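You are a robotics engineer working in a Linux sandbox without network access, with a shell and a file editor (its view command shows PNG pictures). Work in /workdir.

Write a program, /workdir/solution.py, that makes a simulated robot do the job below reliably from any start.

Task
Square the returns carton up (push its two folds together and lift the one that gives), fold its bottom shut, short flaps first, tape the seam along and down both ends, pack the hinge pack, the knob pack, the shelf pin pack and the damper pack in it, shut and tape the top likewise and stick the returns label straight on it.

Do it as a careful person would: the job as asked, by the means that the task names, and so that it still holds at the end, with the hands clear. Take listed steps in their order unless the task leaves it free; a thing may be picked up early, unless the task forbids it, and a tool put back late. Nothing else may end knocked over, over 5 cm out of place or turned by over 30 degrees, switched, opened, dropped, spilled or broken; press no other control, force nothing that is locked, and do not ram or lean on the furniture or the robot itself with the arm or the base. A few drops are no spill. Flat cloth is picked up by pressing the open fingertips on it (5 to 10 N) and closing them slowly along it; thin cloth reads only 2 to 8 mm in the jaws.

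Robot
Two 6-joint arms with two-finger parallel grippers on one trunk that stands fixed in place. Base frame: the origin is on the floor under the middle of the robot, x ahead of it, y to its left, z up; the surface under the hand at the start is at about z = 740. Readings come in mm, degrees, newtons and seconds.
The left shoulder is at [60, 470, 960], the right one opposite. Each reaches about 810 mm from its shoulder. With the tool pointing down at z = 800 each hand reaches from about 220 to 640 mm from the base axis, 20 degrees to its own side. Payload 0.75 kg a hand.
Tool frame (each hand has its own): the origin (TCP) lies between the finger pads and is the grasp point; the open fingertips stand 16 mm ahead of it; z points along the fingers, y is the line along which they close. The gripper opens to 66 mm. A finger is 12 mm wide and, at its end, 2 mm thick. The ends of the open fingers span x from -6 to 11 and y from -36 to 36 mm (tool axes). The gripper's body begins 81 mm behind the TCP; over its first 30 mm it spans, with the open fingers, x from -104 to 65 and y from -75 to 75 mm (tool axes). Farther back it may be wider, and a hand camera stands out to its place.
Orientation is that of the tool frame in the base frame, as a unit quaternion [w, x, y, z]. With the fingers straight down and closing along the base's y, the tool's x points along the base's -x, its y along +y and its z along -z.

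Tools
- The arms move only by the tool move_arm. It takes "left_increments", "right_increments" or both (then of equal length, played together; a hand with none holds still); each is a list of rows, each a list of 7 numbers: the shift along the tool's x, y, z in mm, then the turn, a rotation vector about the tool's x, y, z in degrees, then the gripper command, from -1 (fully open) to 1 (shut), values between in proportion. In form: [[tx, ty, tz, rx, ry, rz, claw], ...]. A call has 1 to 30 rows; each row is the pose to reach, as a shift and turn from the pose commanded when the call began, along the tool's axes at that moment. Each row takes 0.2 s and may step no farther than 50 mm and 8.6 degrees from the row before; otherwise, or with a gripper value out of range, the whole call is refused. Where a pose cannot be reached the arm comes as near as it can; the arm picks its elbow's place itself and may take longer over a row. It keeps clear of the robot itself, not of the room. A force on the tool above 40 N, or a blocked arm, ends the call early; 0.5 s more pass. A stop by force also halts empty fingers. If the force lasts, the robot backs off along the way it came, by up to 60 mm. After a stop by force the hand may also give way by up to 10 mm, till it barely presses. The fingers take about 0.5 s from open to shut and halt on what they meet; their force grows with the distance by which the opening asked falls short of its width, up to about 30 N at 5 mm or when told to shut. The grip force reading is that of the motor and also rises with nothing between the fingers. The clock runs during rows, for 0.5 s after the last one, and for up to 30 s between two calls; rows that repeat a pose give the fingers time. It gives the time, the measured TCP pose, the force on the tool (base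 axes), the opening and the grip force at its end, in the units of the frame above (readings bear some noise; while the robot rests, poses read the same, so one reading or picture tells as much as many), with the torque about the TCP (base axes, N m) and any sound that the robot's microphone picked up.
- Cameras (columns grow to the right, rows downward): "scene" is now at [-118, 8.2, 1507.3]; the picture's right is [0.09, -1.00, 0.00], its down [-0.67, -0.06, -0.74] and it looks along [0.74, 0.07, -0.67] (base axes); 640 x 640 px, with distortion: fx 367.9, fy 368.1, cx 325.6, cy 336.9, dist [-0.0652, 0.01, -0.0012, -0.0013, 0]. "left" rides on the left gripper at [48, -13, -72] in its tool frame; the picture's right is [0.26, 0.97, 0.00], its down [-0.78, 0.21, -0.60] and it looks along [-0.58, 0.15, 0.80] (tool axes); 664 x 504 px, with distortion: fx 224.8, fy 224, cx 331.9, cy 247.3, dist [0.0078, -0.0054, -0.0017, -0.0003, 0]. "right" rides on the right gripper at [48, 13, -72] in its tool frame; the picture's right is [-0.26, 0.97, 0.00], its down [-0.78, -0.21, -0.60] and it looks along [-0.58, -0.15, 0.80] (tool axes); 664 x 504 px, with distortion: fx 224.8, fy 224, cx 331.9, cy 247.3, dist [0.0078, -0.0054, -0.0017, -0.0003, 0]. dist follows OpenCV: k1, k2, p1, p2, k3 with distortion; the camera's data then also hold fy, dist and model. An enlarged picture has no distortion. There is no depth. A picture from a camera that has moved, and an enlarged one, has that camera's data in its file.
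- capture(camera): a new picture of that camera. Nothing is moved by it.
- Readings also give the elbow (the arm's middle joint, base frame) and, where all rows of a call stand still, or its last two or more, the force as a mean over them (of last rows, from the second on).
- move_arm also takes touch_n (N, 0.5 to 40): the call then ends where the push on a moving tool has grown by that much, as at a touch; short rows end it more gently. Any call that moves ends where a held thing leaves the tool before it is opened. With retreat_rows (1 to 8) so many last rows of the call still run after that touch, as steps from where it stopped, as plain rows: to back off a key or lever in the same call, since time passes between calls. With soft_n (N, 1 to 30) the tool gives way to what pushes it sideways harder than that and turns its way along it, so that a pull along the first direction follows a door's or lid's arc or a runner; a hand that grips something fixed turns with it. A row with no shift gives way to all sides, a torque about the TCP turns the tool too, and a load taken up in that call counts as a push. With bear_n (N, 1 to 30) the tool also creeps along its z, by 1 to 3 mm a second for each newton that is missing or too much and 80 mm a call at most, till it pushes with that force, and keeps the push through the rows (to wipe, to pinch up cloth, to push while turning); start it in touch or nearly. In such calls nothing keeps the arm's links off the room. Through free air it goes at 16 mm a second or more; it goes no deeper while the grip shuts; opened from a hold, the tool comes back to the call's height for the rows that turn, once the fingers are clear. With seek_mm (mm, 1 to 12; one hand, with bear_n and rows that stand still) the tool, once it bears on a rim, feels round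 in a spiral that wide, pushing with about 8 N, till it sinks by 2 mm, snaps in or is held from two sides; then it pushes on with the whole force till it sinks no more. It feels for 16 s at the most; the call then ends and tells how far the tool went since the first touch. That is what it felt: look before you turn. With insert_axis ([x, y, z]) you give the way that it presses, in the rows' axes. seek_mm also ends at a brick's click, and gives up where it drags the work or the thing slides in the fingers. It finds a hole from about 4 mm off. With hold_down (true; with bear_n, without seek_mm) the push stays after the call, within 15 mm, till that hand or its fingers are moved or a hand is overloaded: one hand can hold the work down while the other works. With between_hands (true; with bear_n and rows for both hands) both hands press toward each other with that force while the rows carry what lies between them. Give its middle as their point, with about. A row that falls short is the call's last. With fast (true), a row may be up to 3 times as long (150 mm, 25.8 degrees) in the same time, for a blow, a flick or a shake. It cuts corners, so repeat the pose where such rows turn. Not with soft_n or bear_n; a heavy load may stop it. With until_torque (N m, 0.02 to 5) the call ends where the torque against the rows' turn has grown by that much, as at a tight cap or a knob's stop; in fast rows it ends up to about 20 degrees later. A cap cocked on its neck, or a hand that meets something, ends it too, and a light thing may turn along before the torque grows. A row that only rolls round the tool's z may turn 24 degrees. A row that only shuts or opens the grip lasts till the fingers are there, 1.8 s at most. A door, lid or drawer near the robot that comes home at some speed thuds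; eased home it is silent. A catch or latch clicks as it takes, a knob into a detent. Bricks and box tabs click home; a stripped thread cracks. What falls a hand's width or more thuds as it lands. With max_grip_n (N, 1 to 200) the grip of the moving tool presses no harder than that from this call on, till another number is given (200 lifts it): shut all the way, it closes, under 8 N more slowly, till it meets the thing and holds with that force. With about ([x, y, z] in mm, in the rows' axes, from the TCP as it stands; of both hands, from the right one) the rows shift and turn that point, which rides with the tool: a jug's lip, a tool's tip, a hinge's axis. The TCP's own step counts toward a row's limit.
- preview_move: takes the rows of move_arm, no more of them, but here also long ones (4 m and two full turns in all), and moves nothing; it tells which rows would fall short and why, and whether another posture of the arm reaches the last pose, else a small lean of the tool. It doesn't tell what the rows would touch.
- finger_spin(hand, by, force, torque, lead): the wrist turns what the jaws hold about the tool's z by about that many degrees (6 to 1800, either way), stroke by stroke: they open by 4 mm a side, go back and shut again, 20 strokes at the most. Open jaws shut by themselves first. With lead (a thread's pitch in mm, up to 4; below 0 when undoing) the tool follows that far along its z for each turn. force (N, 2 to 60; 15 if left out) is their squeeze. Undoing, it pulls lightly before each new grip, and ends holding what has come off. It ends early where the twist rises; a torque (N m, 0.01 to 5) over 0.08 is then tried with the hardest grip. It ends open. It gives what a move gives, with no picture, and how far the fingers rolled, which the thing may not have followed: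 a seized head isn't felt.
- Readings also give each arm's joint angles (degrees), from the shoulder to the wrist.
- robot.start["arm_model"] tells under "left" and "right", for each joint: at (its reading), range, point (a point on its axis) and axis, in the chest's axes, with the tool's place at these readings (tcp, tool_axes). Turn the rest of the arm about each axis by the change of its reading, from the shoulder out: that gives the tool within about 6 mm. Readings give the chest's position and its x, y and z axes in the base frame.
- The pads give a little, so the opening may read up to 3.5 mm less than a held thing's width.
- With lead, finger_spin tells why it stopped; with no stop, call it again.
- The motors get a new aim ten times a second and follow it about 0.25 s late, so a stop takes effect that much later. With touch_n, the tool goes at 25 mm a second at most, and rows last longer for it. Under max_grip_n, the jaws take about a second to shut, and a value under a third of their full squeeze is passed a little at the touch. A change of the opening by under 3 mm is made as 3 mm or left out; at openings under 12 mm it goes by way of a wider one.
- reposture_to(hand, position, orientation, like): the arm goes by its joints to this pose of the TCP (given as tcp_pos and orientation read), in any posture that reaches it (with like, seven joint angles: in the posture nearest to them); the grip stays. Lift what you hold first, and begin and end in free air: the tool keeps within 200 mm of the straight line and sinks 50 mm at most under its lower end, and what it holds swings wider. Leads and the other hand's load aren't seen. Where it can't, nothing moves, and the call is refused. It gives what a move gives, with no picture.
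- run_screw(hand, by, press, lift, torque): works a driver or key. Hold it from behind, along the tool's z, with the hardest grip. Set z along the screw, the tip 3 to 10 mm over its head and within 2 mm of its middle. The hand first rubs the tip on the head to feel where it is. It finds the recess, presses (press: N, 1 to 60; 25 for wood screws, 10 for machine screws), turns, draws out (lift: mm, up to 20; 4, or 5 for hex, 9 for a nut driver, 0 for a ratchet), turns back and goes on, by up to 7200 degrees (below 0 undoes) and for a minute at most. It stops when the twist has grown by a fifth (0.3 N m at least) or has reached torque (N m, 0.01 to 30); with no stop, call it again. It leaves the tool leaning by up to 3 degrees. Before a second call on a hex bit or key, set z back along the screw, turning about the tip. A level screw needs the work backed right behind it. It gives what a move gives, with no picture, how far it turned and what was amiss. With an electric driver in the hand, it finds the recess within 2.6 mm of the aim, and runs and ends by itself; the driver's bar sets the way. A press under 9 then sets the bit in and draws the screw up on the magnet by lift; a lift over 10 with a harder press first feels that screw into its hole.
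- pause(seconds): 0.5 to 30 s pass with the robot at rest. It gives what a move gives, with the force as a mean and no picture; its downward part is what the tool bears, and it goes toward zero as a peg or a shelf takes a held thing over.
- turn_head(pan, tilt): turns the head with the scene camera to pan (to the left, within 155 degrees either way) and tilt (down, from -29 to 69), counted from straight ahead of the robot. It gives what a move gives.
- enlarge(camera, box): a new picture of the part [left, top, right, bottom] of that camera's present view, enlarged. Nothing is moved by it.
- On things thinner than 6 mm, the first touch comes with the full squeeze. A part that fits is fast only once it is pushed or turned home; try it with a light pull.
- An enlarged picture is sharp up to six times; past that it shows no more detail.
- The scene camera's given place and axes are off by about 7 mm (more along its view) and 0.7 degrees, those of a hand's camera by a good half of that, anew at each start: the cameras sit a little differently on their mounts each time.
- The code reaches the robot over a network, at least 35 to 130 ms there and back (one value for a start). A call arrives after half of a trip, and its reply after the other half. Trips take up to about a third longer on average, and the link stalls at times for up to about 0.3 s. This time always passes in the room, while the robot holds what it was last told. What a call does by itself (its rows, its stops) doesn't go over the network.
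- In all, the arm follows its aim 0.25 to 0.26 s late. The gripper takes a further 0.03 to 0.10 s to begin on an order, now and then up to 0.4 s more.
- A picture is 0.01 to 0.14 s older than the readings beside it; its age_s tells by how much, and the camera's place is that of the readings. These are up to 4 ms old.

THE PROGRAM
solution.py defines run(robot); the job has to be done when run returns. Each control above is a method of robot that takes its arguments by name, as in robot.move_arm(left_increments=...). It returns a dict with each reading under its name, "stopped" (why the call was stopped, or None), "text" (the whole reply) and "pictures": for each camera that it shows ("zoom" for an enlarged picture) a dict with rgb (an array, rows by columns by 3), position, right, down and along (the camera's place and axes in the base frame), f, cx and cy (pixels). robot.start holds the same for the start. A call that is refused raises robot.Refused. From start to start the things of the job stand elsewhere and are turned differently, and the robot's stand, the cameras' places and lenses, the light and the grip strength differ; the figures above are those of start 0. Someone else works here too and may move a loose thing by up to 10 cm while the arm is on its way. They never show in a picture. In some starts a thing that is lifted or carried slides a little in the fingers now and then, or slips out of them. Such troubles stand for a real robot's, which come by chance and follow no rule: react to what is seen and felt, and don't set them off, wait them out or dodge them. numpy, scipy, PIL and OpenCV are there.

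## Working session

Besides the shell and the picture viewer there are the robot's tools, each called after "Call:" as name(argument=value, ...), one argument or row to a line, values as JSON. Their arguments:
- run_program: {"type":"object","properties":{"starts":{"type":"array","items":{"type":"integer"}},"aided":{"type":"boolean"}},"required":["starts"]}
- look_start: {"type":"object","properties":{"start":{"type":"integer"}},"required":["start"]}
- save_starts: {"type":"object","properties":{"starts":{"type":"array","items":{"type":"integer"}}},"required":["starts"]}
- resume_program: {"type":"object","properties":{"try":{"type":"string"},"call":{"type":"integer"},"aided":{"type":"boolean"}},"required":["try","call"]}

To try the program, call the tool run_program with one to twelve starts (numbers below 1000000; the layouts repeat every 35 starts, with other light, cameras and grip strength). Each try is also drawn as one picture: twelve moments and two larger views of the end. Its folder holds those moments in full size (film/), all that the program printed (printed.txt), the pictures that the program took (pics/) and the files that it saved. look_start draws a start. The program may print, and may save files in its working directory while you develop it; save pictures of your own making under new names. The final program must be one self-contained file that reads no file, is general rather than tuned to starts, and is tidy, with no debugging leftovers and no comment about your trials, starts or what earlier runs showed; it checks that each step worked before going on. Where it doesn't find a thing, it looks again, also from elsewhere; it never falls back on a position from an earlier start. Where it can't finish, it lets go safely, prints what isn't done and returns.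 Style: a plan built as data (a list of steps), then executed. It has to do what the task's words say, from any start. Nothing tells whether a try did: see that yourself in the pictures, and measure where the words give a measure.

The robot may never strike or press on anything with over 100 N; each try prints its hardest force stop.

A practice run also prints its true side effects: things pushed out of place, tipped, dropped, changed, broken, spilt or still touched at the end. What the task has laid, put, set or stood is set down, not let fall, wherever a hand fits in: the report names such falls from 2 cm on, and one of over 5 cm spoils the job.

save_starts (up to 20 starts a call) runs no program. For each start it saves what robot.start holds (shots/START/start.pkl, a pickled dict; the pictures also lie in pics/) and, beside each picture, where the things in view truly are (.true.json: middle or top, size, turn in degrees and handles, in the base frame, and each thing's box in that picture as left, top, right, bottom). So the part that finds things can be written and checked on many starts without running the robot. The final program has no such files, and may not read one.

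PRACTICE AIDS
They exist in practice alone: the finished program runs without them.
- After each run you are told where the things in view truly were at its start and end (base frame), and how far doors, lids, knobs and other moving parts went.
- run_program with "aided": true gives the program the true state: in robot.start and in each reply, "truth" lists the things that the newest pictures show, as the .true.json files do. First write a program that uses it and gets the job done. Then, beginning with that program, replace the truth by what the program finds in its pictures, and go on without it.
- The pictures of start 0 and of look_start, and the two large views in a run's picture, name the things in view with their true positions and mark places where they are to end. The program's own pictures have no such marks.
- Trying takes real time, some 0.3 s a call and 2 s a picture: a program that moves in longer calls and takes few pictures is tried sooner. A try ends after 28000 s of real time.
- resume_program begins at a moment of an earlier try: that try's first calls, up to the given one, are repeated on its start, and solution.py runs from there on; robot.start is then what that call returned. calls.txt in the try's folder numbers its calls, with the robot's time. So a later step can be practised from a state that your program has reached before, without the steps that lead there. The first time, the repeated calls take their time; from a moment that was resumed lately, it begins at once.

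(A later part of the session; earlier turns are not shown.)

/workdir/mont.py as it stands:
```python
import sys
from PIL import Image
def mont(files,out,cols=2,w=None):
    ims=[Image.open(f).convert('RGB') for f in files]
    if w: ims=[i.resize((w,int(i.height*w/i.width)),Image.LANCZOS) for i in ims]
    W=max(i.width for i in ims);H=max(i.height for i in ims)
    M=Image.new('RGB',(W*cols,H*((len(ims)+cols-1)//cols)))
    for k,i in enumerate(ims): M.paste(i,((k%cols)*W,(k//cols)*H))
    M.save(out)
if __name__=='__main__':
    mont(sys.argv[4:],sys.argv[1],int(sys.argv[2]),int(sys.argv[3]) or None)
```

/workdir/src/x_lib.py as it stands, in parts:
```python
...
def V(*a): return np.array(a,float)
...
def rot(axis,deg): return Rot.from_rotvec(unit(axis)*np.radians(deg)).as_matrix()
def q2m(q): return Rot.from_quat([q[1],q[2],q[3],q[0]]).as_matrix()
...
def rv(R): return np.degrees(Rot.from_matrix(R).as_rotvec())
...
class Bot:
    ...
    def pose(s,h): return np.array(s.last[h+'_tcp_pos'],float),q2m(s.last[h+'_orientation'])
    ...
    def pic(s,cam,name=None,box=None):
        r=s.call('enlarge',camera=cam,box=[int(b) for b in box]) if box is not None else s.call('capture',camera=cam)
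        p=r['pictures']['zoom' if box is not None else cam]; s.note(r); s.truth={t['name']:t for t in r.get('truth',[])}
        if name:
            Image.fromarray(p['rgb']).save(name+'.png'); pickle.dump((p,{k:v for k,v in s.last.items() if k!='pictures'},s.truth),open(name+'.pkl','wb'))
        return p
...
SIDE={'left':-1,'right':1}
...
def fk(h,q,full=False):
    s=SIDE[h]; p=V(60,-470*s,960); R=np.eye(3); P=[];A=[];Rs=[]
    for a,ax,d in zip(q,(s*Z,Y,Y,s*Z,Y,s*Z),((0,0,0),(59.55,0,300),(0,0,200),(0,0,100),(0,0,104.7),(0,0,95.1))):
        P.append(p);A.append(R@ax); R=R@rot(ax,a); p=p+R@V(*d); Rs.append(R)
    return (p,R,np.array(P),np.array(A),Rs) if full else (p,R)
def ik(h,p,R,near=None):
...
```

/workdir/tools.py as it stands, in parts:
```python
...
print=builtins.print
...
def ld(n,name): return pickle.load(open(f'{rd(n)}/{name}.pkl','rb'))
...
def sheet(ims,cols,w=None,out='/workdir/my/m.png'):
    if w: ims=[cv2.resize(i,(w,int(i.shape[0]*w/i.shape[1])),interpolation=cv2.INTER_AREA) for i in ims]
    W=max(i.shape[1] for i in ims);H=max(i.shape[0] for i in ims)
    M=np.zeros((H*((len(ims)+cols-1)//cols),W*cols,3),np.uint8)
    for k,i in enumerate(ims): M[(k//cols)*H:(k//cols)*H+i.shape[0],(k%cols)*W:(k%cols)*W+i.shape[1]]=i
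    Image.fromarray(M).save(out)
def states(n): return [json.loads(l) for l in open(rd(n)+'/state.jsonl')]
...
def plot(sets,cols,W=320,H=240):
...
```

View /workdir/my/m.png

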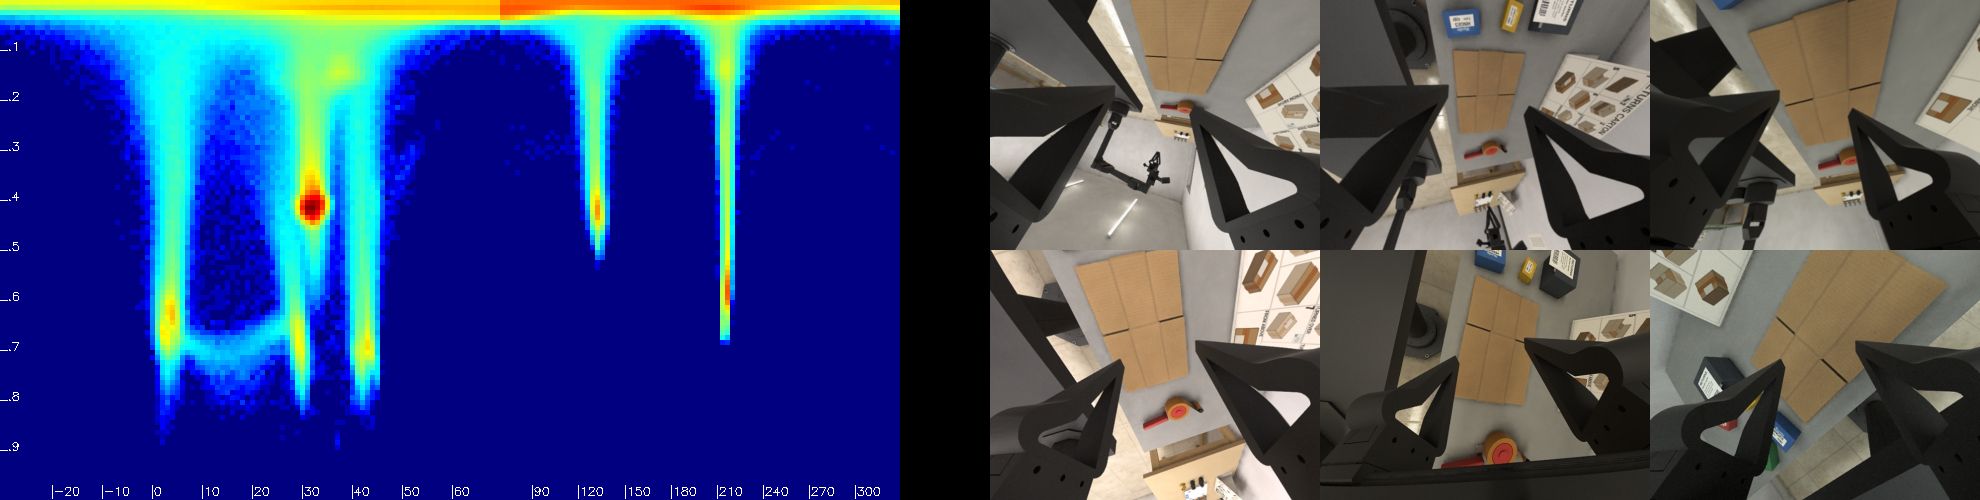

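```bash
cd /workdir; cat > src/x_vis.py <<'E'
import cv2
from scipy.optimize import least_squares
TABLE=740.
COLOURS={'card':(24,38,.23,.60),'tape':(22,35,.58,1),'yellow':(37,50,.40,1),'red':(-12,14,.36,1),'green':(115,150,.22,1),'blue':(205,226,.32,1),'brown':(20,38,.23,1)}
def turn(v): return Rot.from_rotvec(np.radians(v)).as_matrix()
class View:
    def __init__(s,pic,gain=None):
        s.pos=np.array(pic['position'],float); A=np.column_stack([pic['right'],pic['down'],pic['along']]); s.axes=Rot.from_matrix(A).as_matrix()
        s.K=np.array([[pic['f'],0,pic['cx']],[0,pic.get('fy',pic['f']),pic['cy']],[0,0,1.]]); s.dist=np.array(pic.get('dist',np.zeros(5)),float)
        if gain is None:
            a=pic['rgb'].reshape(-1,3)[::7].astype(float); m=a.mean(1); ok=(m>70)&(a.max(1)<250)&(np.ptp(a,axis=1)<.3*m); gain=np.median(a[ok]/m[ok,None],0)
        s.gain=gain; s.raw=pic['rgb']; s.hsv=cv2.cvtColor(cv2.GaussianBlur((pic['rgb']/gain/255).astype(np.float32),(0,0),.7),cv2.COLOR_RGB2HSV); s.m={}
    def pixels(s,P,pose=None):
        pos,axes=pose or (s.pos,s.axes)
        d=(np.asarray(P,float)-pos)@axes; z=np.maximum(d[...,2],5); x,y=d[...,0]/z,d[...,1]/z
        k1,k2,p1,p2,_=s.dist; r2=np.minimum(x*x+y*y,3.5); g=1+k1*r2+k2*r2**2
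        return np.stack([s.K[0,2]+s.K[0,0]*(x*g+2*p1*x*y+p2*(r2+2*x*x)),s.K[1,2]+s.K[1,1]*(y*g+p1*(r2+2*y*y)+2*p2*x*y)],-1)
    def rays(s,uv):
        xy=cv2.undistortPoints(np.asarray(uv,float).reshape(-1,1,2),s.K,s.dist)[:,0]; return np.c_[xy,np.ones(len(xy))]@s.axes.T
    def on_level(s,uv,z):
        d=s.rays(uv); return s.pos+d*((z-s.pos[2])/d[:,2:])
    def mask(s,c):
        if c not in s.m:
            h,sat,v=s.hsv.transpose(2,0,1)
            if c=='dark': m=(v<.27)&(sat<.3)|(v<.1)
            else: a,b,lo,hi=COLOURS[c]; m=((h-a)%360<b-a)&(sat>lo)&(sat<=hi)&(v>.1)
            s.m[c]=cv2.GaussianBlur(m.astype(np.float32),(0,0),.8)
        return s.m[c]
    def sample(s,img,uv,border=0.):
        uv=np.asarray(uv,np.float32); f=uv.reshape(-1,uv.shape[-2],2) if uv.ndim>1 else uv.reshape(1,1,2)
        return cv2.remap(img,f[...,0],f[...,1],cv2.INTER_LINEAR,borderValue=border).reshape(uv.shape[:-1])
    def outline(s,solids,colour,reach,pose=None,step=7):
        pos,axes=pose or (s.pos,s.axes); hulls=[]; ab=[]; ts=[]; own=[]; k=0; H,W=s.hsv.shape[:2]
        allP=np.vstack(solids); uv=s.pixels(allP,pose); depth=(allP-pos)@axes[:,2]
        for i,S in enumerate(solids):
            idx=k+cv2.convexHull(uv[k:k+len(S)].astype(np.float32),returnPoints=False).ravel(); k+=len(S); hulls.append(idx)
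            if depth[idx].min()<15: continue
            for a,b in zip(idx,np.roll(idx,-1)):
                n=min(int(np.linalg.norm(uv[a]-uv[b])/step+.5),60); ab+=[(a,b)]*n; ts+=list((np.arange(n)+.5)/max(n,1)); own+=[i]*n
        if not ab: return np.zeros((0,2),int),np.zeros((0,1)),np.zeros((0,2)),np.zeros((0,2))
        ab=np.array(ab); t=np.array(ts)[:,None]; own=np.array(own)
        p=s.pixels(allP[ab[:,0]]*(1-t)+allP[ab[:,1]]*t,pose); e=uv[ab[:,1]]-uv[ab[:,0]]; nrm=np.c_[e[:,1],-e[:,0]]/np.linalg.norm(e,axis=1)[:,None]
        ok=(p>3).all(1)&(p<(W-4,H-4)).all(1); gap=(7*s.K[0,0]/depth[ab].mean(1))[:,None]
        for i,idx in enumerate(hulls):
            a=uv[idx]; d=np.roll(a,-1,0)-a
            for g in(.5,gap):
                r=(p+nrm*g)[:,None]-a; ok&=~((r[...,0]*d[:,1]-r[...,1]*d[:,0]<0).all(1)&(own!=i))
        ab,t,p,nrm=ab[ok],t[ok],p[ok],nrm[ok]
        if not len(p): return ab,t,p,nrm
        d=np.arange(-reach-3,reach+4.); line=p[:,None]+nrm[:,None]*d[:,None]
        m=s.sample(s.mask(colour),line); dark=s.sample(s.mask('dark'),line+4*nrm[:,None],1.)
        edge=(m[:,3:-4]>=.5)&(m[:,4:-3]<.5)&(m[:,7:]<.5)&(m[:,1:-6]>.5)
        j=np.argmin(np.where(edge,np.abs(d[3:-4]+.5),1e9),1); i=np.arange(len(p)); ok=edge[i,j]&(dark[i,j+3]<.3); j=j+3
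        off=d[j]+(m[i,j]-.5)/np.maximum(m[i,j]-m[i,j+1],1e-3)
        return ab[ok],t[ok],(p+nrm*off[:,None])[ok],nrm[ok]
    def misfit(s,solids,match,pose=None):
        ab,t,p,n=match; P=np.vstack(solids); return ((s.pixels(P[ab[:,0]]*(1-t)+P[ab[:,1]]*t,pose)-p)*n).sum(1)
CUBE=np.array([(x,y,z) for x in(-.5,.5) for y in(-.5,.5) for z in(-.5,.5)])
def block(c,size,R=np.eye(3)): return np.array(c,float)+(CUBE*size)@R.T
def drum(c,r,h,R=np.eye(3),n=16):
    a=np.arange(n)*2*np.pi/n; r=r*(1+np.pi**2/3/n**2)
    return np.array(c,float)+np.vstack([np.c_[r*np.cos(a),r*np.sin(a),np.full(n,z)] for z in(-h/2,h/2)])@R.T
def draw(v,solids,pose=None,im=None,col=(0,255,0),match=None):
    im=v.raw.copy() if im is None else im
    for S in solids: cv2.polylines(im,[np.round(cv2.convexHull(np.clip(v.pixels(S,pose),-3000,3000).astype(np.float32))*16).astype(np.int32)],True,col,1,cv2.LINE_AA,4)
    if match is not None:
        for p in match[2]: cv2.circle(im,tuple(np.round(p*16).astype(int)),20,(255,0,0),-1,cv2.LINE_AA,4)
    return im
E
cat >> tools.py <<'E'
exec(open('/workdir/src/x_vis.py').read())
E
cat > a3.py <<'E'
from tools import *
def flat(g=(3,3,86.5,86.5,0)):
    # y along the carton, from the left fold at 55
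    sl,ss,fl,fs,ex=g; S=[]
    for y,z,L,hw,s,f,a in((-65,741.75,240,50.5,sl,fl,0),(-235,751.6,240,50.5,sl,fl,0),(-30,748.6,170,47,ss,fs,-2),(-270,744.8,170,47,ss,fs,-2)):
        R=rot(X,a); S+=[block((450,y,z),(2*hw,L+ex,3.5),R)]+[block((450+k*(hw+f/2),y,z),(f,L-2*s,3.5),R) for k in(1,-1)]
    return S
PK={'blue':[block((348,120,759),(95,55,38),rot(Z,-171))],'green':[block((331,227,758),(80,50,36),rot(Z,142))],'yellow':[block((495,147,755),(65,45,30),rot(Z,-100))],'red':[block((528,309,756),(75,45,32),rot(Z,36))]}
def pnp(v,g):
    M={'card':flat(g),**PK}; x=np.zeros(6); pose=lambda x:(v.pos+x[:3],turn(x[3:])@v.axes)
    for reach in(30,25,16,10,6,4,3):
        m={c:v.outline(S,c,reach,pose(x),5) for c,S in M.items()}
        r=least_squares(lambda x:np.concatenate([v.misfit(M[c],m[c],pose(x)) for c in M]+[x[:3]/30*reach/3,x[3:]/10]),x,loss='cauchy',f_scale=reach/4); x=r.x
    C=np.linalg.inv(r.jac.T@r.jac)
    return pose(x),x,m,np.median(np.abs(r.fun)),np.sqrt(np.diag(C))
if __name__=='__main__':
  g=(3,3,86.5,86.5,0); out={}; ims=[]
  for st in(0,35,70):
    for name in ['scene']+[f'{h}{i}' for h in SIDE for i in range(22)]:
        c,r,T=ld((7,st),name); v=View(c); pose,x,m,e,sd=pnp(v,g); out[st,name]=(pose,x,m,e,sd)
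        if st==0: print(name,x,[len(k[0]) for k in m.values()],round(e,2),sd[:3].max().round(1))
        if st==0 and name in('scene','left3','left5','right3','right9','right12'):
            im=draw(v,flat(g),pose,match=m['card'])
            for k in PK: draw(v,PK[k],pose,im,match=m[k])
            ims.append(im)
  sheet(ims,3); pickle.dump(out,open('my/pnp.pkl','wb'))
E
time python3 a3.py
```

```text
scene [-7.3   0.45  2.19 -0.13 -0.99 -0.4 ] [214, 46, 38, 30, 24] 0.38 2.7
left0 [ -2.73  -8.78 -12.31   2.67  -1.23  -3.54] [106, 29, 22, 27, 46] 0.29 1.8
left1 [ -2.99  -4.34 -10.77   2.91  -1.33  -4.09] [114, 50, 39, 30, 35] 0.34 1.1
left2 [ 2.47 -4.29  0.3   2.38 -0.96 -3.68] [84, 34, 17, 40, 0] 0.37 0.9
left3 [ -0.14 -13.31   0.52   2.77  -2.25  -1.97] [122, 0, 0, 0, 0] 0.2 5.3
left4 [ -2.01  -4.29 -11.15   3.06  -1.48  -3.58] [98, 36, 30, 26, 24] 0.27 1.7
left5 [ 3.91 -3.97 -7.46  3.02 -1.59 -3.03] [95, 39, 46, 17, 32] 0.3 1.5
left6 [ 5.5  -4.5  -4.5   2.89 -2.25 -2.55] [119, 34, 0, 41, 23] 0.33 1.9
left7 [ 1.08 -7.08 -0.66  2.07 -2.96 -1.34] [131, 46, 0, 33, 0] 0.26 2.5
left8 [ 0.07 -8.75  3.43  2.37 -3.3  -1.61] [114, 0, 0, 0, 0] 0.15 2.7
left9 [ -2.34 -11.98   3.45   2.36  -2.65  -2.66] [161, 20, 19, 50, 0] 0.26 1.4
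left10 [-6.26 -9.01 -2.59  2.16 -1.34 -3.1 ] [104, 12, 8, 38, 0] 0.34 1.1
left11 [-5.29 -9.19  0.15  2.56 -2.41 -2.67] [107, 58, 21, 0, 0] 0.24 2.0
left12 [  0.35 -10.47  -0.09   2.31  -2.67  -2.46] [206, 9, 0, 0, 0] 0.27 2.4
left13 [ 5.13 -4.27 -5.61  3.43 -1.11 -2.69] [97, 44, 18, 29, 48] 0.35 2.0
left14 [ 3.18 -8.69 -5.39  2.81 -2.73 -2.57] [188, 7, 0, 8, 0] 0.33 1.2
left15 [ 3.01 -2.98 -2.27  2.76 -3.07 -2.77] [194, 25, 23, 2, 0] 0.2 0.9
left16 [ -2.1    0.3  -11.24   3.1   -1.9   -3.56] [119, 45, 14, 29, 32] 0.3 1.4
left17 [ 7.59 -5.74 -4.24  2.89 -2.73 -1.95] [182, 71, 0, 45, 0] 0.3 1.6
left18 [ 2.22 -6.94 -0.43  2.8  -1.86 -3.34] [129, 15, 0, 51, 0] 0.3 1.0
left19 [  1.11  -6.4  -11.77   3.34  -2.11  -2.7 ] [156, 55, 0, 27, 1] 0.26 1.4
left20 [ 1.77 -5.78 -0.91  3.37 -1.73 -1.83] [106, 2, 0, 25, 0] 0.22 2.7
left21 [ 2.   -7.9  -0.38  2.82 -1.49 -3.22] [93, 38, 0, 35, 10] 0.41 1.2
right0 [-6.32 -0.8  -5.47 -2.59 -0.72  3.  ] [160, 0, 0, 15, 0] 0.28 2.3
right1 [-3.68 -0.84 -1.54 -2.23  0.21  2.7 ] [153, 0, 0, 0, 0] 0.22 1.9
right2 [  0.86 -10.72   1.04  -2.01  -1.4    2.05] [164, 51, 0, 0, 0] 0.3 1.7
right3 [-1.51 -2.55 -2.25 -2.77 -0.41  1.78] [161, 0, 0, 0, 0] 0.18 3.4
right4 [-5.53 -1.65 -4.48 -2.22 -0.49  2.54] [159, 29, 0, 29, 30] 0.31 2.2
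right5 [ 1.18 12.25  3.38 -1.24 -0.18  4.08] [129, 20, 6, 16, 13] 0.27 1.9
right6 [-2.86  4.31 -1.51 -2.26  0.6   2.5 ] [161, 0, 0, 0, 0] 0.19 4.0
right7 [-4.47  2.45 -2.71 -2.82 -0.16  2.8 ] [174, 0, 0, 0, 0] 0.21 2.1
right8 [-0.31 10.45  3.16 -1.97  1.01  3.03] [122, 17, 10, 12, 11] 0.35 3.5
right9 [-8.23  0.81 -7.36 -2.38 -0.94  3.23] [141, 23, 0, 30, 0] 0.33 1.7
right10 [-7.76  2.04 -3.39 -1.36 -0.72  3.81] [169, 16, 0, 36, 5] 0.35 0.9
right11 [ 4.91  0.02  0.52 -1.87  0.94  2.4 ] [132, 8, 0, 10, 7] 0.21 4.3
right12 [ 1.61  4.02  1.3  -3.04 -0.92  1.74] [145, 61, 31, 33, 0] 0.38 1.0
right13 [ 3.77 -2.87 -1.71 -0.99  0.52  3.24] [115, 17, 5, 11, 9] 0.21 3.7
right14 [ 4.42  3.36  4.86 -2.9  -1.33  2.  ] [173, 30, 15, 3, 10] 0.27 0.9
right15 [ 1.64 -5.37 -0.13 -2.56 -0.56  1.85] [148, 63, 44, 14, 0] 0.42 1.9
right16 [ 5.02  2.1   3.17 -2.62  0.31  2.32] [159, 26, 14, 19, 14] 0.26 2.2
right17 [ 1.72  5.19  1.7  -2.17  0.54  3.22] [145, 16, 6, 9, 0] 0.25 3.6
right18 [ 6.73 -3.96  0.19 -1.99  0.51  3.51] [134, 9, 4, 13, 12] 0.22 2.5
right19 [ 2.8   0.29 -3.2  -1.43  0.37  2.44] [130, 20, 8, 11, 7] 0.29 3.3
right20 [-1.08  5.76 -0.99 -3.77 -0.86  1.15] [136, 20, 21, 19, 22] 0.32 3.0
right21 [ 4.97 -0.33 -4.24 -0.79  0.79  2.84] [146, 20, 6, 11, 10] 0.28 1.4
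real	0m31.727s
user	0m30.744s
sys	0m0.265s
```

View /workdir/my/m.png

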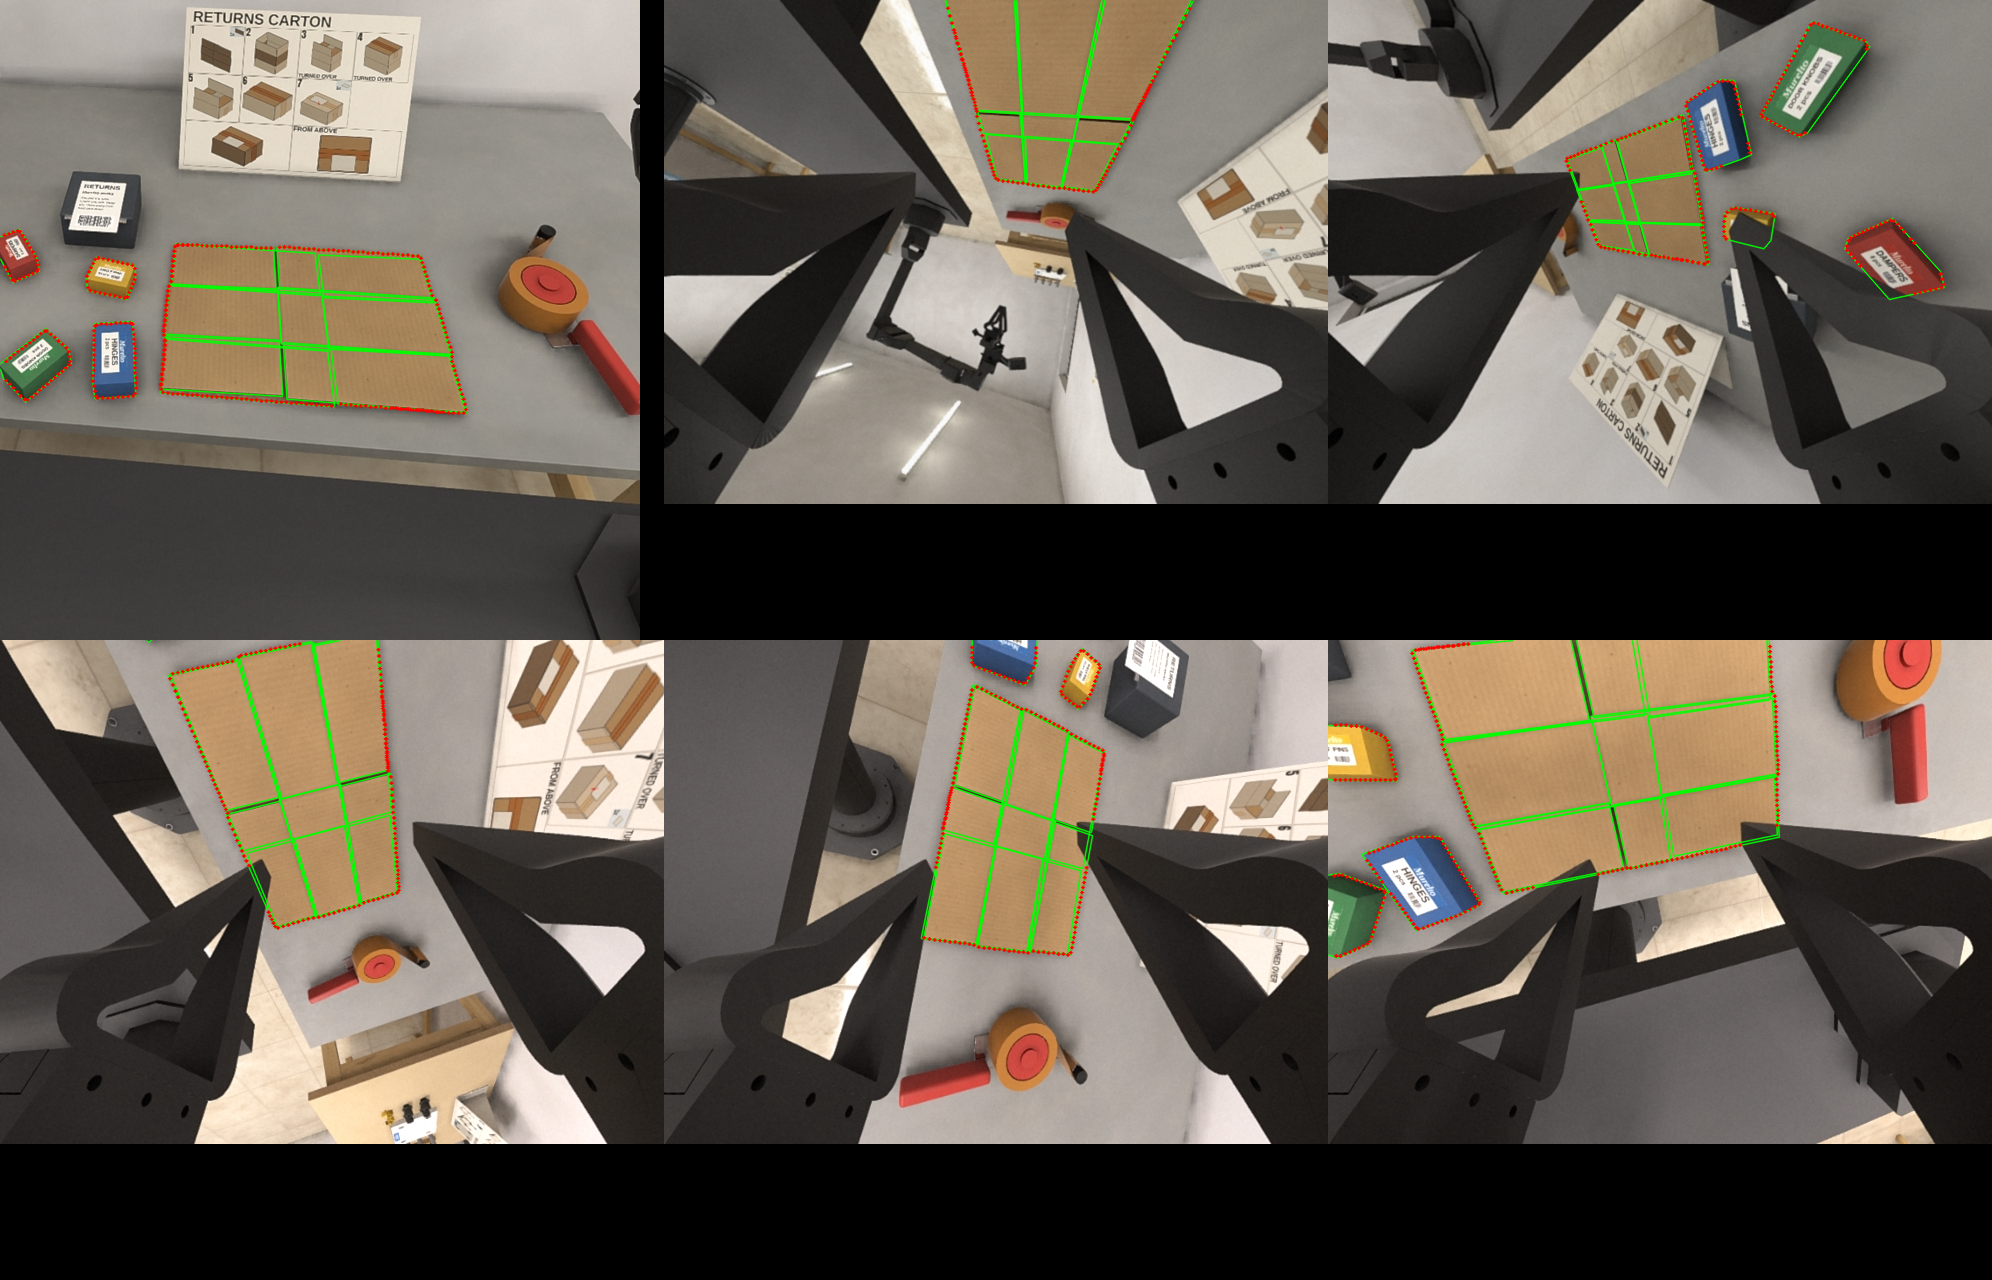

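```bash
cd /workdir; cat >> src/x_lib.py <<'E'
def gravity(h,q):
    p,R,P,A,Rs=fk(h,q,True)
    M=[(1,P[1]+Rs[1]@V(21,0,226),.79),(2,P[2]+Rs[2]@V(0,0,106),.32),(3,P[3]+Rs[3]@V(0,0,51),.41),(4,P[4]+Rs[4]@V(0,0,47),.115),(5,p-R@V(12,0,110),.6)]
    return np.array([sum(np.cross((c-P[j])/1000,V(0,0,-9.81*m))@A[j] for k,c,m in M if k>=j) for j in range(6)])
E
cat > a4.py <<'E'
from a3 import *
out=pickle.load(open('my/pnp.pkl','rb')); DATA={}
for st in(0,35,70):
  for h in SIDE:
    D=[]
    for i in range(22):
        c,r,T=ld((7,st),f'{h}{i}'); v=View(c); pose,x,m,e,sd=out[st,f'{h}{i}']; M={'card':flat(),**PK}
        if e>.7 or np.abs(x[:3]).max()>25: continue
        f=lambda d:np.concatenate([v.misfit(M[c],m[c],(pose[0]+d[:3],turn(d[3:])@pose[1])) for c in M]); f0=f(np.zeros(6))
        J=np.array([(f(d*.01)-f0)/.01 for d in np.eye(6)]).T; L=np.linalg.cholesky(J.T@J/len(J)+1e-6*np.eye(6)).T
        p=np.array(r[h+'_tcp_pos']);R=q2m(r[h+'_orientation']); q=ik(h,p,R,np.delete(r[h+'_joint angles'],2))
        D.append((q,R.T@(v.pos-p),R.T@v.axes,pose,L,gravity(h,q)))
    DATA[st,h]=D
pickle.dump(DATA,open('my/data.pkl','wb'))
E
python3 a4.py; cat > a5.py <<'E'
from tools import *
DATA=pickle.load(open('my/data.pkl','rb'))
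for name,use in(('offs',[0,1]),('offs+flex',[0,1,2]),('offs+lash',[0,1,3]),('offs+flex+lash',[0,1,2,3]),('+base',[0,1,2,4]),('+gain',[0,1,2,5])):
  print(name)
  for (st,h),D in DATA.items():
    def res(y):
        x=np.zeros((6,6)); x[use]=y.reshape(-1,6); o=[]
        for q,cp,cR,pose,L,g in D:
            p,R=fk(h,q+x[0]+x[2]*g+x[3]*np.tanh(g/.05)+x[5]*q/100); S=V(60,-470*SIDE[h],960); B=turn(x[4,3:]); p=S+B@(p-S)+x[4,:3]; R=B@R
            o.append(L@np.r_[p+R@(cp+x[1,:3])-pose[0],rv(R@turn(x[1,3:])@cR@pose[1].T)])
        return np.r_[np.concatenate(o),y*.02]
    r=least_squares(res,np.zeros(6*len(use)),loss='soft_l1',max_nfev=12); print(' ',st,h,len(D),'rms px %.2f'%np.sqrt((r.fun[:6*len(D)]**2).sum()/len(D)),*r.x.reshape(-1,6).round(1))
E
time python3 a5.py
```

```text
offs
  0 left 22 rms px 0.48 [ 1.   0.  -0.  -3.   0.3  1.1] [-6.7  3.4  4.2 -0.5  0.2  2.7]
  0 right 22 rms px 0.74 [ 0.3 -0.4  0.  -2.   1.5 -2.1] [-0.1 -2.2  4.  -0.  -0.2  0.3]
  35 left 22 rms px 0.51 [ 1.   0.  -0.1 -3.   0.3  1.4] [-8.1  1.2  5.7  0.   0.1  2.8]
  35 right 22 rms px 0.70 [ 0.3 -0.5  0.1 -2.   1.4  3.1] [ 2.1 -7.5 -6.3  0.2  0.  -4.3]
  70 left 22 rms px 0.49 [ 1.   0.  -0.1 -3.   0.3  5.8] [-0.3  5.1 -1.7 -0.4 -0.1  7.3]
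  70 right 22 rms px 0.74 [ 0.3 -0.5  0.1 -2.   1.4 -1.5] [-0.1 -1.5  3.2  0.5  0.1 -0.1]
offs+flex
  0 left 22 rms px 1.02 [ 1.   1.8 -0.5 -3.2  0.9 -0.7] [-1.8  0.5  1.2 -0.7 -0.6  0.7] [-0.  -0.1 -0.2 -0.5  0.  -0.1]
  0 right 22 rms px 0.55 [ 0.4  0.5 -0.  -2.   1.6 -0.1] [ 0.2 -4.2  2.7 -0.1 -0.2 -1.8] [ 0.  -0.1 -0.1 -0.4 -0.   4.1]
  35 left 22 rms px 0.50 [ 1.   1.  -0.8 -3.1  0.5  0.2] [-7.4  0.   4.2 -0.  -0.1  1.4] [ 0.  -0.1  0.  -0.2 -0.1  0. ]
  35 right 22 rms px 0.48 [ 0.4  0.5  0.3 -2.   1.6  1.4] [ 2.1 -6.3 -7.8  0.1  0.  -2.7] [ 0.  -0.1 -0.2 -0.4  0.2  3.1]
  70 left 22 rms px 0.43 [ 1.   0.5 -0.3 -3.   0.4  3.8] [-0.5  3.1 -2.  -0.4 -0.1  5.4] [-0.  -0.   0.   0.   0.   2.9]
  70 right 22 rms px 0.52 [ 0.4  0.5  0.2 -2.   1.6 -2.8] [-0.2 -0.7  1.9  0.4  0.1  1.1] [ 0.  -0.1 -0.2 -0.4  0.2  2.3]
offs+lash
  0 left 22 rms px 0.47 [ 1.   0.  -0.  -3.   0.3  0.1] [-7.1  2.6  4.1 -0.5  0.2  1.7] [ 0.   0.  -0.  -0.   0.   0.1]
  0 right 22 rms px 0.71 [ 0.4 -0.2 -0.  -2.   1.5 -1.4] [-0.3 -2.9  3.9 -0.1 -0.2 -0.4] [-0.  -0.2 -0.  -0.   0.   0.3]
  35 left 22 rms px 0.47 [ 1.   0.  -0.  -3.   0.3 -0.2] [-8.8 -0.1  5.9 -0.   0.1  1.2] [-0.   0.  -0.   0.   0.   0.2]
  35 right 22 rms px 0.67 [ 0.4 -0.2  0.  -2.   1.4  3.5] [ 2.  -7.8 -6.6  0.2  0.  -4.7] [-0.  -0.2  0.  -0.   0.   0.2]
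  70 left 22 rms px 0.47 [ 1.   0.  -0.  -3.   0.3  0.7] [-1.5  0.7 -1.6 -0.4  0.   2.4] [-0.   0.  -0.   0.   0.   0.2]
  70 right 22 rms px 0.71 [ 0.4 -0.2  0.  -2.   1.5 -2.8] [-0.6 -0.4  3.2  0.4  0.1  1.2] [-0.  -0.2  0.  -0.   0.   0.2]
offs+flex+lash
  0 left 22 rms px 0.45 [ 1.   0.4 -0.3 -3.1  0.5 -0.8] [-6.2  1.6  2.9 -0.5  0.1  0.8] [ 0.  -0.1  0.  -0.1  0.1  0.1] [ 0.   0.4 -0.3 -0.  -0.   0. ]
  0 right 22 rms px 0.53 [ 0.4  0.3  0.  -2.   1.6 -0.2] [ 0.3 -4.2  2.8 -0.1 -0.2 -1.7] [-0.  -0.1 -0.1 -0.6 -0.3  6.9] [ 0.   0.3  0.   0.1  0.  -0.1]
  35 left 22 rms px 0.43 [ 0.9  0.2 -0.2 -3.   0.4  0.2] [-8.4 -0.   5.5 -0.   0.1  1.6] [-0.  -0.   0.   0.1 -0.   6.5] [-0.   0.2 -0.2 -0.   0.  -0.2]
  35 right 22 rms px 0.47 [ 0.4  0.3  0.2 -2.   1.6  1. ] [ 2.  -6.  -7.7  0.1  0.  -2.3] [-0.  -0.1 -0.2 -0.6  0.1  1.9] [-0.   0.3  0.2  0.1  0.   0.1]
  70 left 22 rms px 0.45 [ 1.   0.2 -0.1 -3.   0.4 -0.5] [-1.  -0.4 -1.4 -0.4 -0.1  1.1] [ 0.  -0.   0.   0.2  0.3  0. ] [-0.   0.2 -0.1 -0.1 -0.   0.1]
  70 right 22 rms px 0.51 [ 0.4  0.2  0.1 -2.   1.6 -2. ] [ 0.  -1.4  2.   0.4  0.1  0.3] [ 0.  -0.1 -0.2 -0.6  0.1  2.6] [-0.   0.2  0.1  0.1  0.   0. ]
+base
  0 left 22 rms px 0.68 [ 0.5  1.2 -0.6 -3.1  0.9 -0.8] [-3.1  0.9  1.1 -0.6 -0.4  0.6] [-0.  -0.1 -0.1 -0.6 -0.3 -0.3] [ 0.7 -1.5 -0.2  0.5  0.1 -0.5]
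  0 right 22 rms px 0.63 [ 0.3  0.6 -0.2 -2.   1.7 -1. ] [ 0.  -0.6  0.5  0.2 -0.1 -0.5] [-0.  -0.  -0.1 -0.5 -0.1  0. ] [ 0.5  0.3 -0.2 -0.3 -0.3  0.3]
  35 left 22 rms px 0.34 [ 0.4  0.4 -0.4 -3.   0.5 -0.5] [-7.6 -0.   4.4  0.  -0.   1. ] [ 0.  -0.   0.   0.  -0.   2.1] [-0.2 -2.5  2.   0.3  0.1 -0.4]
  35 right 22 rms px 0.22 [ 0.4 -0.3  0.4 -1.9  1.6 -1.1] [  2.3  -4.3 -10.9   0.    0.    0.2] [ 0.   0.  -0.   0.  -0.   1.7] [ 5.3  1.3 -1.6 -0.2 -0.1  0.4]
  70 left 22 rms px 0.36 [ 0.5  0.5 -0.3 -3.   0.4 -0.6] [-0.6 -0.2 -2.3 -0.4 -0.1  1. ] [ 0.  -0.   0.   0.2  0.2  0.8] [-0.1 -1.7  1.4  0.1 -0.  -0.5]
  70 right 22 rms px 0.23 [ 0.4 -0.4  0.2 -1.9  1.6 -1.2] [ 0.8 -2.3 -1.5  0.3  0.1 -0. ] [-0.   0.  -0.  -0.1 -0.1  0.9] [ 5.8  0.5 -1.8 -0.2 -0.1  0.4]
+gain
  0 left 22 rms px 0.43 [ 1.1  0.3 -1.2 -3.1  0.3 -0.7] [-6.1  1.4  2.4 -0.5  0.   0.8] [-0.   0.1  0.1  0.2  0.3  0.1] [-0.1 -0.6  0.5  0.3  0.3  0. ]
  0 right 22 rms px 0.53 [ 0.5  0.2 -0.3 -2.   1.6 -0.5] [ 0.1 -3.9  1.8 -0.1 -0.1 -1.3] [ 0.   0.  -0.  -0.3 -0.1  4.4] [-0.3 -0.7  0.  -0.  -0.1 -0. ]
  35 left 22 rms px 0.41 [ 1.  -0.1 -0.8 -3.   0.3 -1. ] [-8.7 -1.1  5.2 -0.   0.1  0.4] [0.  0.1 0.  0.3 0.2 3.3] [-0.1 -0.7  0.4  0.2  0.2  0. ]
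  35 right 22 rms px 0.44 [ 0.5  0.   0.2 -2.   1.6  1.6] [ 2.1 -6.6 -9.1  0.1  0.1 -2.8] [ 0.   0.1 -0.1 -0.6 -0.   3.7] [-0.4 -1.6 -0.1 -0.2 -0.2 -0. ]
  70 left 22 rms px 0.39 [ 1.  -0.5 -0.6 -3.   0.3 -0.2] [-1.4 -0.5 -2.3 -0.5 -0.   1.3] [-0.   0.2 -0.   0.2  0.3  2.2] [-0.1 -1.3  0.4  0.2  0.2  0. ]
  70 right 22 rms px 0.47 [ 0.5 -0.6  0.1 -2.   1.5 -3.1] [-0.2 -0.7  0.7  0.4  0.2  1.4] [ 0.   0.2 -0.1 -0.5  0.1  3.4] [-0.4 -2.4  0.  -0.2 -0.   0. ]
real	0m47.724s
user	0m47.578s
sys	0m0.067s
```

```bash
cd /workdir; cat > a6.py <<'E'
from tools import *
D=[]
for st in (0,35,70):
  for h in SIDE:
    prev=None
    for s in states((7,st))[1:]:
      r=s['r']
      if 'right_tcp_pos' not in r: continue
      q=ik(h,np.array(r[h+'_tcp_pos']),q2m(r[h+'_orientation']),np.delete(r[h+'_joint angles'],2))
      qc=ik(h,np.array(s['cmd'][h][0]),np.array(s['cmd'][h][1]),q)
      if prev is not None and np.abs(qc-prev).max()>.01: D.append((q-qc,gravity(h,q),qc-prev,q-pq,np.r_[r[h+'_ft_force'],r[h+'_ft_torque']],q,np.full(6,SIDE[h])))
      prev=qc;pq=q
D=np.array(D); sets=[]
small=np.abs(D[:,2]).max(1)<5
for sel in(small,~small):
  for j in range(6):
    k=sel&(np.abs(D[:,3,j])>.15); sg=np.sign(D[:,3,j]); g=D[:,1,j]
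    A=np.c_[g,sg,sg*np.abs(g),np.ones(len(g))][k]; c=np.linalg.lstsq(np.vstack([A,np.eye(4)*.3]),np.r_[D[k,0,j],np.zeros(4)],rcond=None)[0]; print(j,k.sum(),c.round(3),np.std(A@c-D[k,0,j]).round(2))
    sets.append([f'j{j} g/dq']+[(g[m],D[m,0,j]) for m in(k&(sg>0)&(D[:,6,0]>0),k&(sg<0)&(D[:,6,0]>0),k&(sg<0)&(D[:,6,0]<0),k&(sg>0)&(D[:,6,0]<0))])
plot(sets,6,300,200); P=np.array(Image.open('my/m.png'))
ims=[]
for h in SIDE:
    acc=[]
    for i in range(35):
        v=View(pickle.load(open(f'shots/{i}/start.pkl','rb'))['pictures'][h]); K=np.array([[300,0,450],[0,300,200],[0,0,1.]])
        acc.append(cv2.remap(v.raw,*cv2.initUndistortRectifyMap(v.K,v.dist,None,K,(900,520),cv2.CV_32FC1),1))
    im=(np.median(acc,0)*1.5).clip(0,255).astype(np.uint8)
    for x in range(0,900,50):
        for y in range(0,520,50): cv2.circle(im,(x,y),1,(255,255,0),-1)
    ims.append(im)
sheet([P,np.hstack(ims)],1)
print([ (pickle.load(open(f'shots/{i}/start.pkl','rb'))['pictures']['left']['f']) for i in range(12)])
E
python3 a6.py
```

```text
0 101 [ 0.   -0.13  0.   -0.02] 0.1
1 56 [-0.   -0.86  0.06  0.97] 0.44
2 109 [ 0.23 -0.65  0.11 -0.31] 0.3
3 110 [ 0.67 -0.09 -0.23  0.01] 0.18
4 113 [ 0.22 -0.07 -0.18  0.01] 0.21
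5 101 [ 0.91 -0.11  0.93  0.03] 0.22
0 138 [ 0.   -0.05  0.   -0.01] 0.19
1 137 [ 0.12 -0.29 -0.08  0.26] 0.25
2 138 [ 0.37  0.48 -0.28 -0.76] 0.37
3 138 [ 0.81 -0.19 -0.14  0.03] 0.19
4 137 [ 0.04 -0.15 -0.1  -0.02] 0.25
5 138 [ 0.44 -0.23  0.06 -0.01] 0.25
[224.8, 224.8, 224.8, 224.8, 224.8, 224.8, 224.8, 224.8, 224.8, 224.8, 224.8, 224.8]
```

View /workdir/my/m.png

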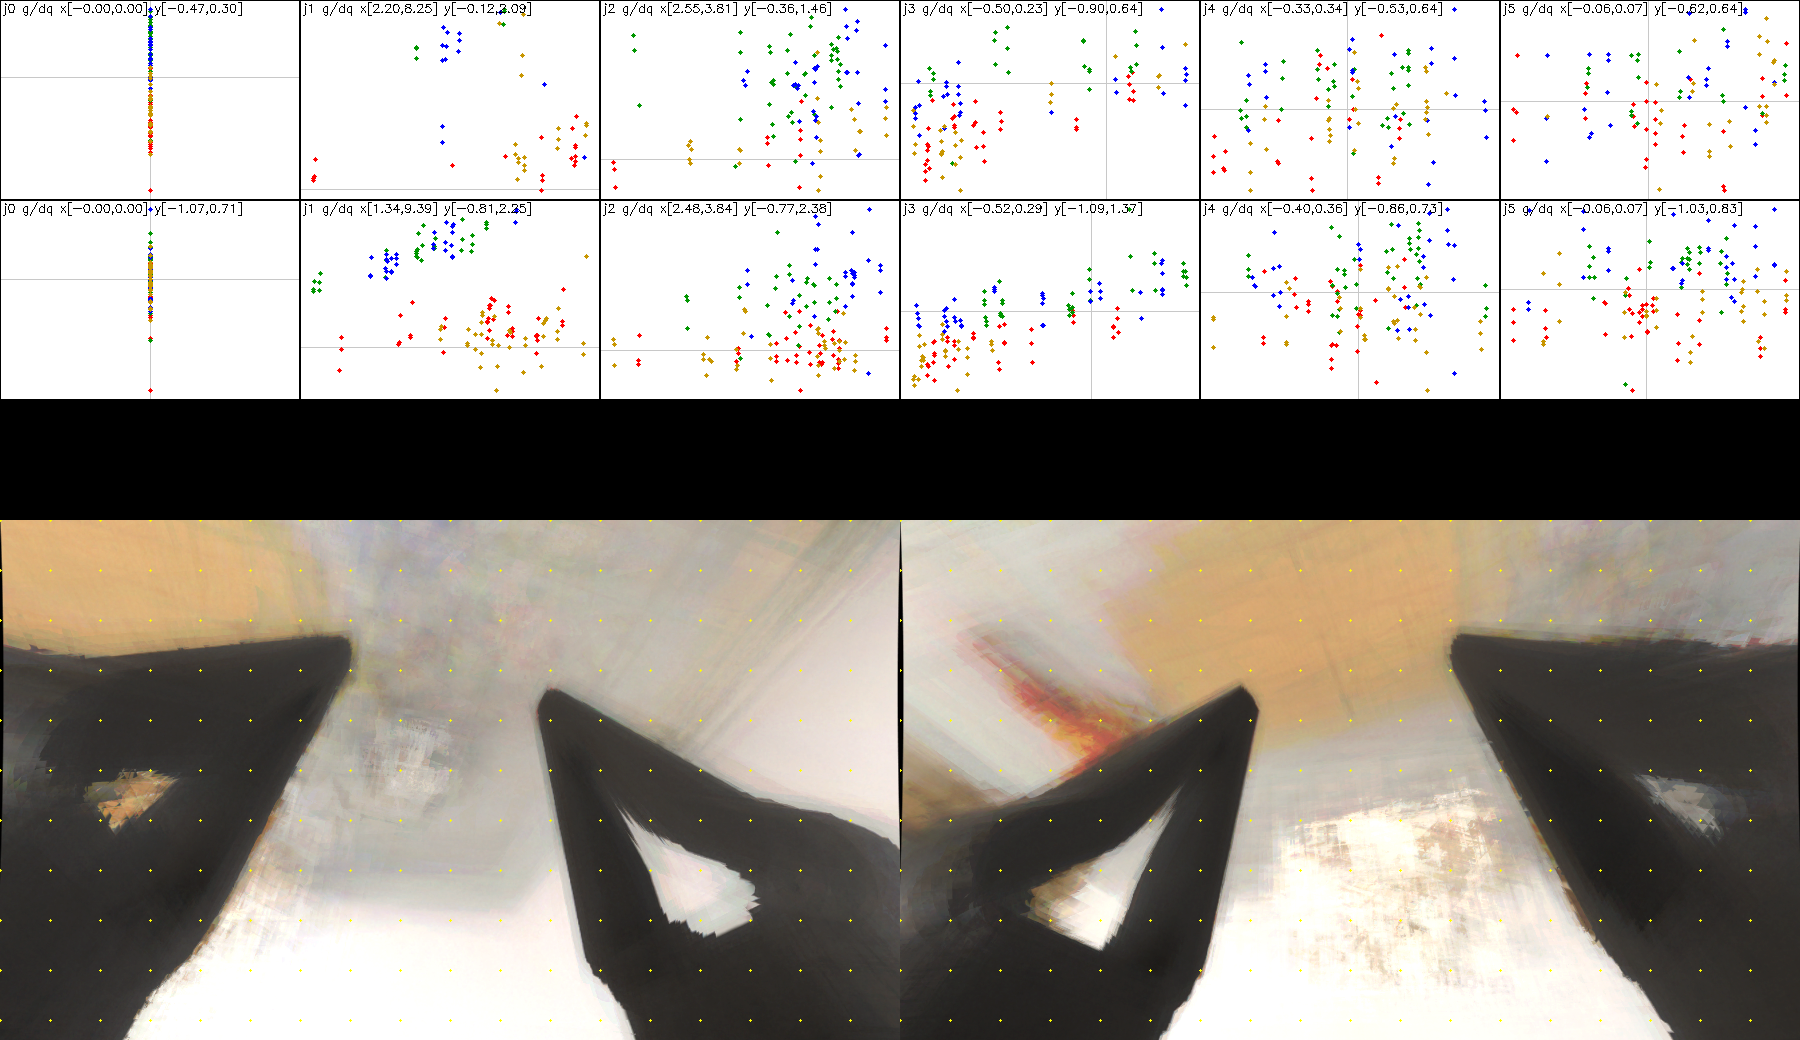

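```bash
cd /workdir; python3 - <<'E'
s=open('src/x_vis.py').read()
s=s.replace("dark=s.sample(s.mask('dark'),line+4*nrm[:,None],1.)","dark=s.sample(s.mask('dark'),line+4*nrm[:,None],1.)")
open('src/x_vis.py','w').write(s)
E
cat > a7.py <<'E'
from tools import *
from scipy.optimize import minimize
def fingers(g,w=66):
    zt,x0,x1,t0,x2,x3,t1,x4,x5,yb=g
    P=np.array([(x0,0,zt),(x1,0,zt),(x0,t0,zt),(x1,t0,zt),(x2,yb,-22),(x3,yb,-22),(x4,t1,-22),(x5,t1,-22)])+V(0,w/2,0)
    return [P,P*V(1,-1,1)]
g=V(15,-6,6,1,-12,12,14,-10,10,0); g0=g.copy(); VS=[]
for i in range(35):
  s=pickle.load(open(f'shots/{i}/start.pkl','rb'))
  for h in SIDE:
    v=View(s['pictures'][h]); p=np.array(s[h+'_tcp_pos']);R=q2m(s[h+'_orientation']); v.pos=R.T@(v.pos-p); v.axes=R.T@v.axes; VS.append(v)
for k in(0,1): print(np.mean([v.pos for v in VS[k::2]],0),np.std([v.pos for v in VS[k::2]],0),np.mean([v.axes for v in VS[k::2]],0).round(4).tolist())
XS=np.zeros((70,6)); pose=lambda v,x:(v.pos+x[:3],turn(x[3:])@v.axes); SD=V(4,4,4,.4,.4,.4)
def match(v,g,x,reach):
    m=v.outline(fingers(g),'dark',reach,pose(v,x),4); k=(m[0]%8<4).any(1); return [a[k] for a in m]
for it,reach in enumerate((40,30,20,12,8,5,4,4)):
    MS=[];Hs=0;bs=0
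    for k,v in enumerate(VS):
        m=match(v,g,XS[k],reach); MS.append(m); f=lambda x,g:np.r_[v.misfit(fingers(g),m,pose(v,x))/3,x/SD]
        r=least_squares(f,XS[k],args=(g,),loss='soft_l1'); XS[k]=r.x
        f0=f(r.x,g); w=1/np.sqrt(1+(f0*6/reach)**2); w[-6:]=1
        Jx=np.array([(f(r.x+d*.01,g)-f0)/.01*w for d in np.eye(6)]).T; Jg=np.array([(f(r.x,g+d*.01)-f0)/.01*w for d in np.eye(10)]).T
        Jg=Jg-Jx@np.linalg.lstsq(Jx,Jg,rcond=None)[0]; Hs=Hs+Jg.T@Jg; bs=bs+Jg.T@(f0*w)
    g=g-np.linalg.solve(Hs+np.eye(10)*.3,bs+.3*(g-g0)); print(g,XS.mean(0),XS.std(0),np.median([np.abs(v.misfit(fingers(g),m,pose(v,x))).mean() for v,m,x in zip(VS,MS,XS)]))
print(XS[:2])
sheet([draw(VS[k],fingers(g),pose(VS[k],XS[k]),match=MS[k]) for k in(0,1,10)],3)
E
python3 a7.py
```

```text
[ 49.38 -12.98 -72.57] [0.2  0.17 0.15] [[0.2559, -0.7759, -0.5767], [0.9667, 0.2054, 0.1527], [-0.0, -0.5966, 0.8026]]
[ 48.31  13.1  -72.24] [0.15 0.19 0.17] [[-0.2569, -0.7757, -0.5765], [0.9664, -0.2061, -0.1533], [0.0001, -0.5965, 0.8026]]
[ 14.9   -2.05   7.9    3.71 -14.64  12.    22.96 -10.    12.37   3.16] [-8.73  0.68 -2.04  0.02  2.83  0.31] [2.02 3.42 4.61 1.04 1.63 1.8 ] 9.809964907367585
[ 16.71  -1.22   7.8    3.26 -14.59  12.    23.72 -10.    14.62   3.25] [-3.    0.76 -1.29 -0.03  1.44  0.33] [3.6  3.55 4.21 0.18 0.91 2.05] 2.8354370811490868
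[ 15.55  -1.45   7.55   3.21 -13.38  12.    17.15 -10.    15.73   2.57] [-0.53  0.88  1.59  0.02  0.    0.39] [3.4  4.4  4.8  0.66 0.55 2.47] 1.5096325792687217
[ 15.25  -1.6    7.47   3.32 -12.56  12.    18.15 -10.    15.38   2.24] [-0.96  0.91  0.25  0.04  0.05  0.41] [3.29 4.75 5.07 0.77 0.31 2.76] 0.5120073600355092
[ 15.2   -1.56   7.46   3.24 -12.58  12.    17.82 -10.    15.44   2.24] [-0.84  0.88  0.05  0.02 -0.02  0.4 ] [3.31 4.67 5.08 0.71 0.32 2.71] 0.46567521627421005
[ 15.19  -1.51   7.58   2.9  -13.43  12.    17.76 -10.    15.53   2.69] [-0.84  0.85 -0.04  0.01 -0.03  0.38] [3.28 4.48 4.92 0.64 0.32 2.56] 0.4165433586395575
[ 15.2   -1.42   7.93   2.25 -14.15  12.    17.82 -10.    15.71   3.15] [-0.84  0.44 -0.34 -0.06 -0.    0.08] [3.37 2.24 3.61 0.15 0.11 0.22] 0.5192316466523224
[ 15.17  -1.44   8.01   2.01 -14.25  12.    17.63 -10.    15.77   3.19] [-0.68  0.43 -0.28 -0.06 -0.01  0.08] [3.36 2.22 3.59 0.14 0.11 0.21] 0.3591861168975492
[[-6.04  2.28  2.31 -0.13 -0.    0.13]
 [-0.13 -2.77  1.09  0.04 -0.11 -0.1 ]]
```

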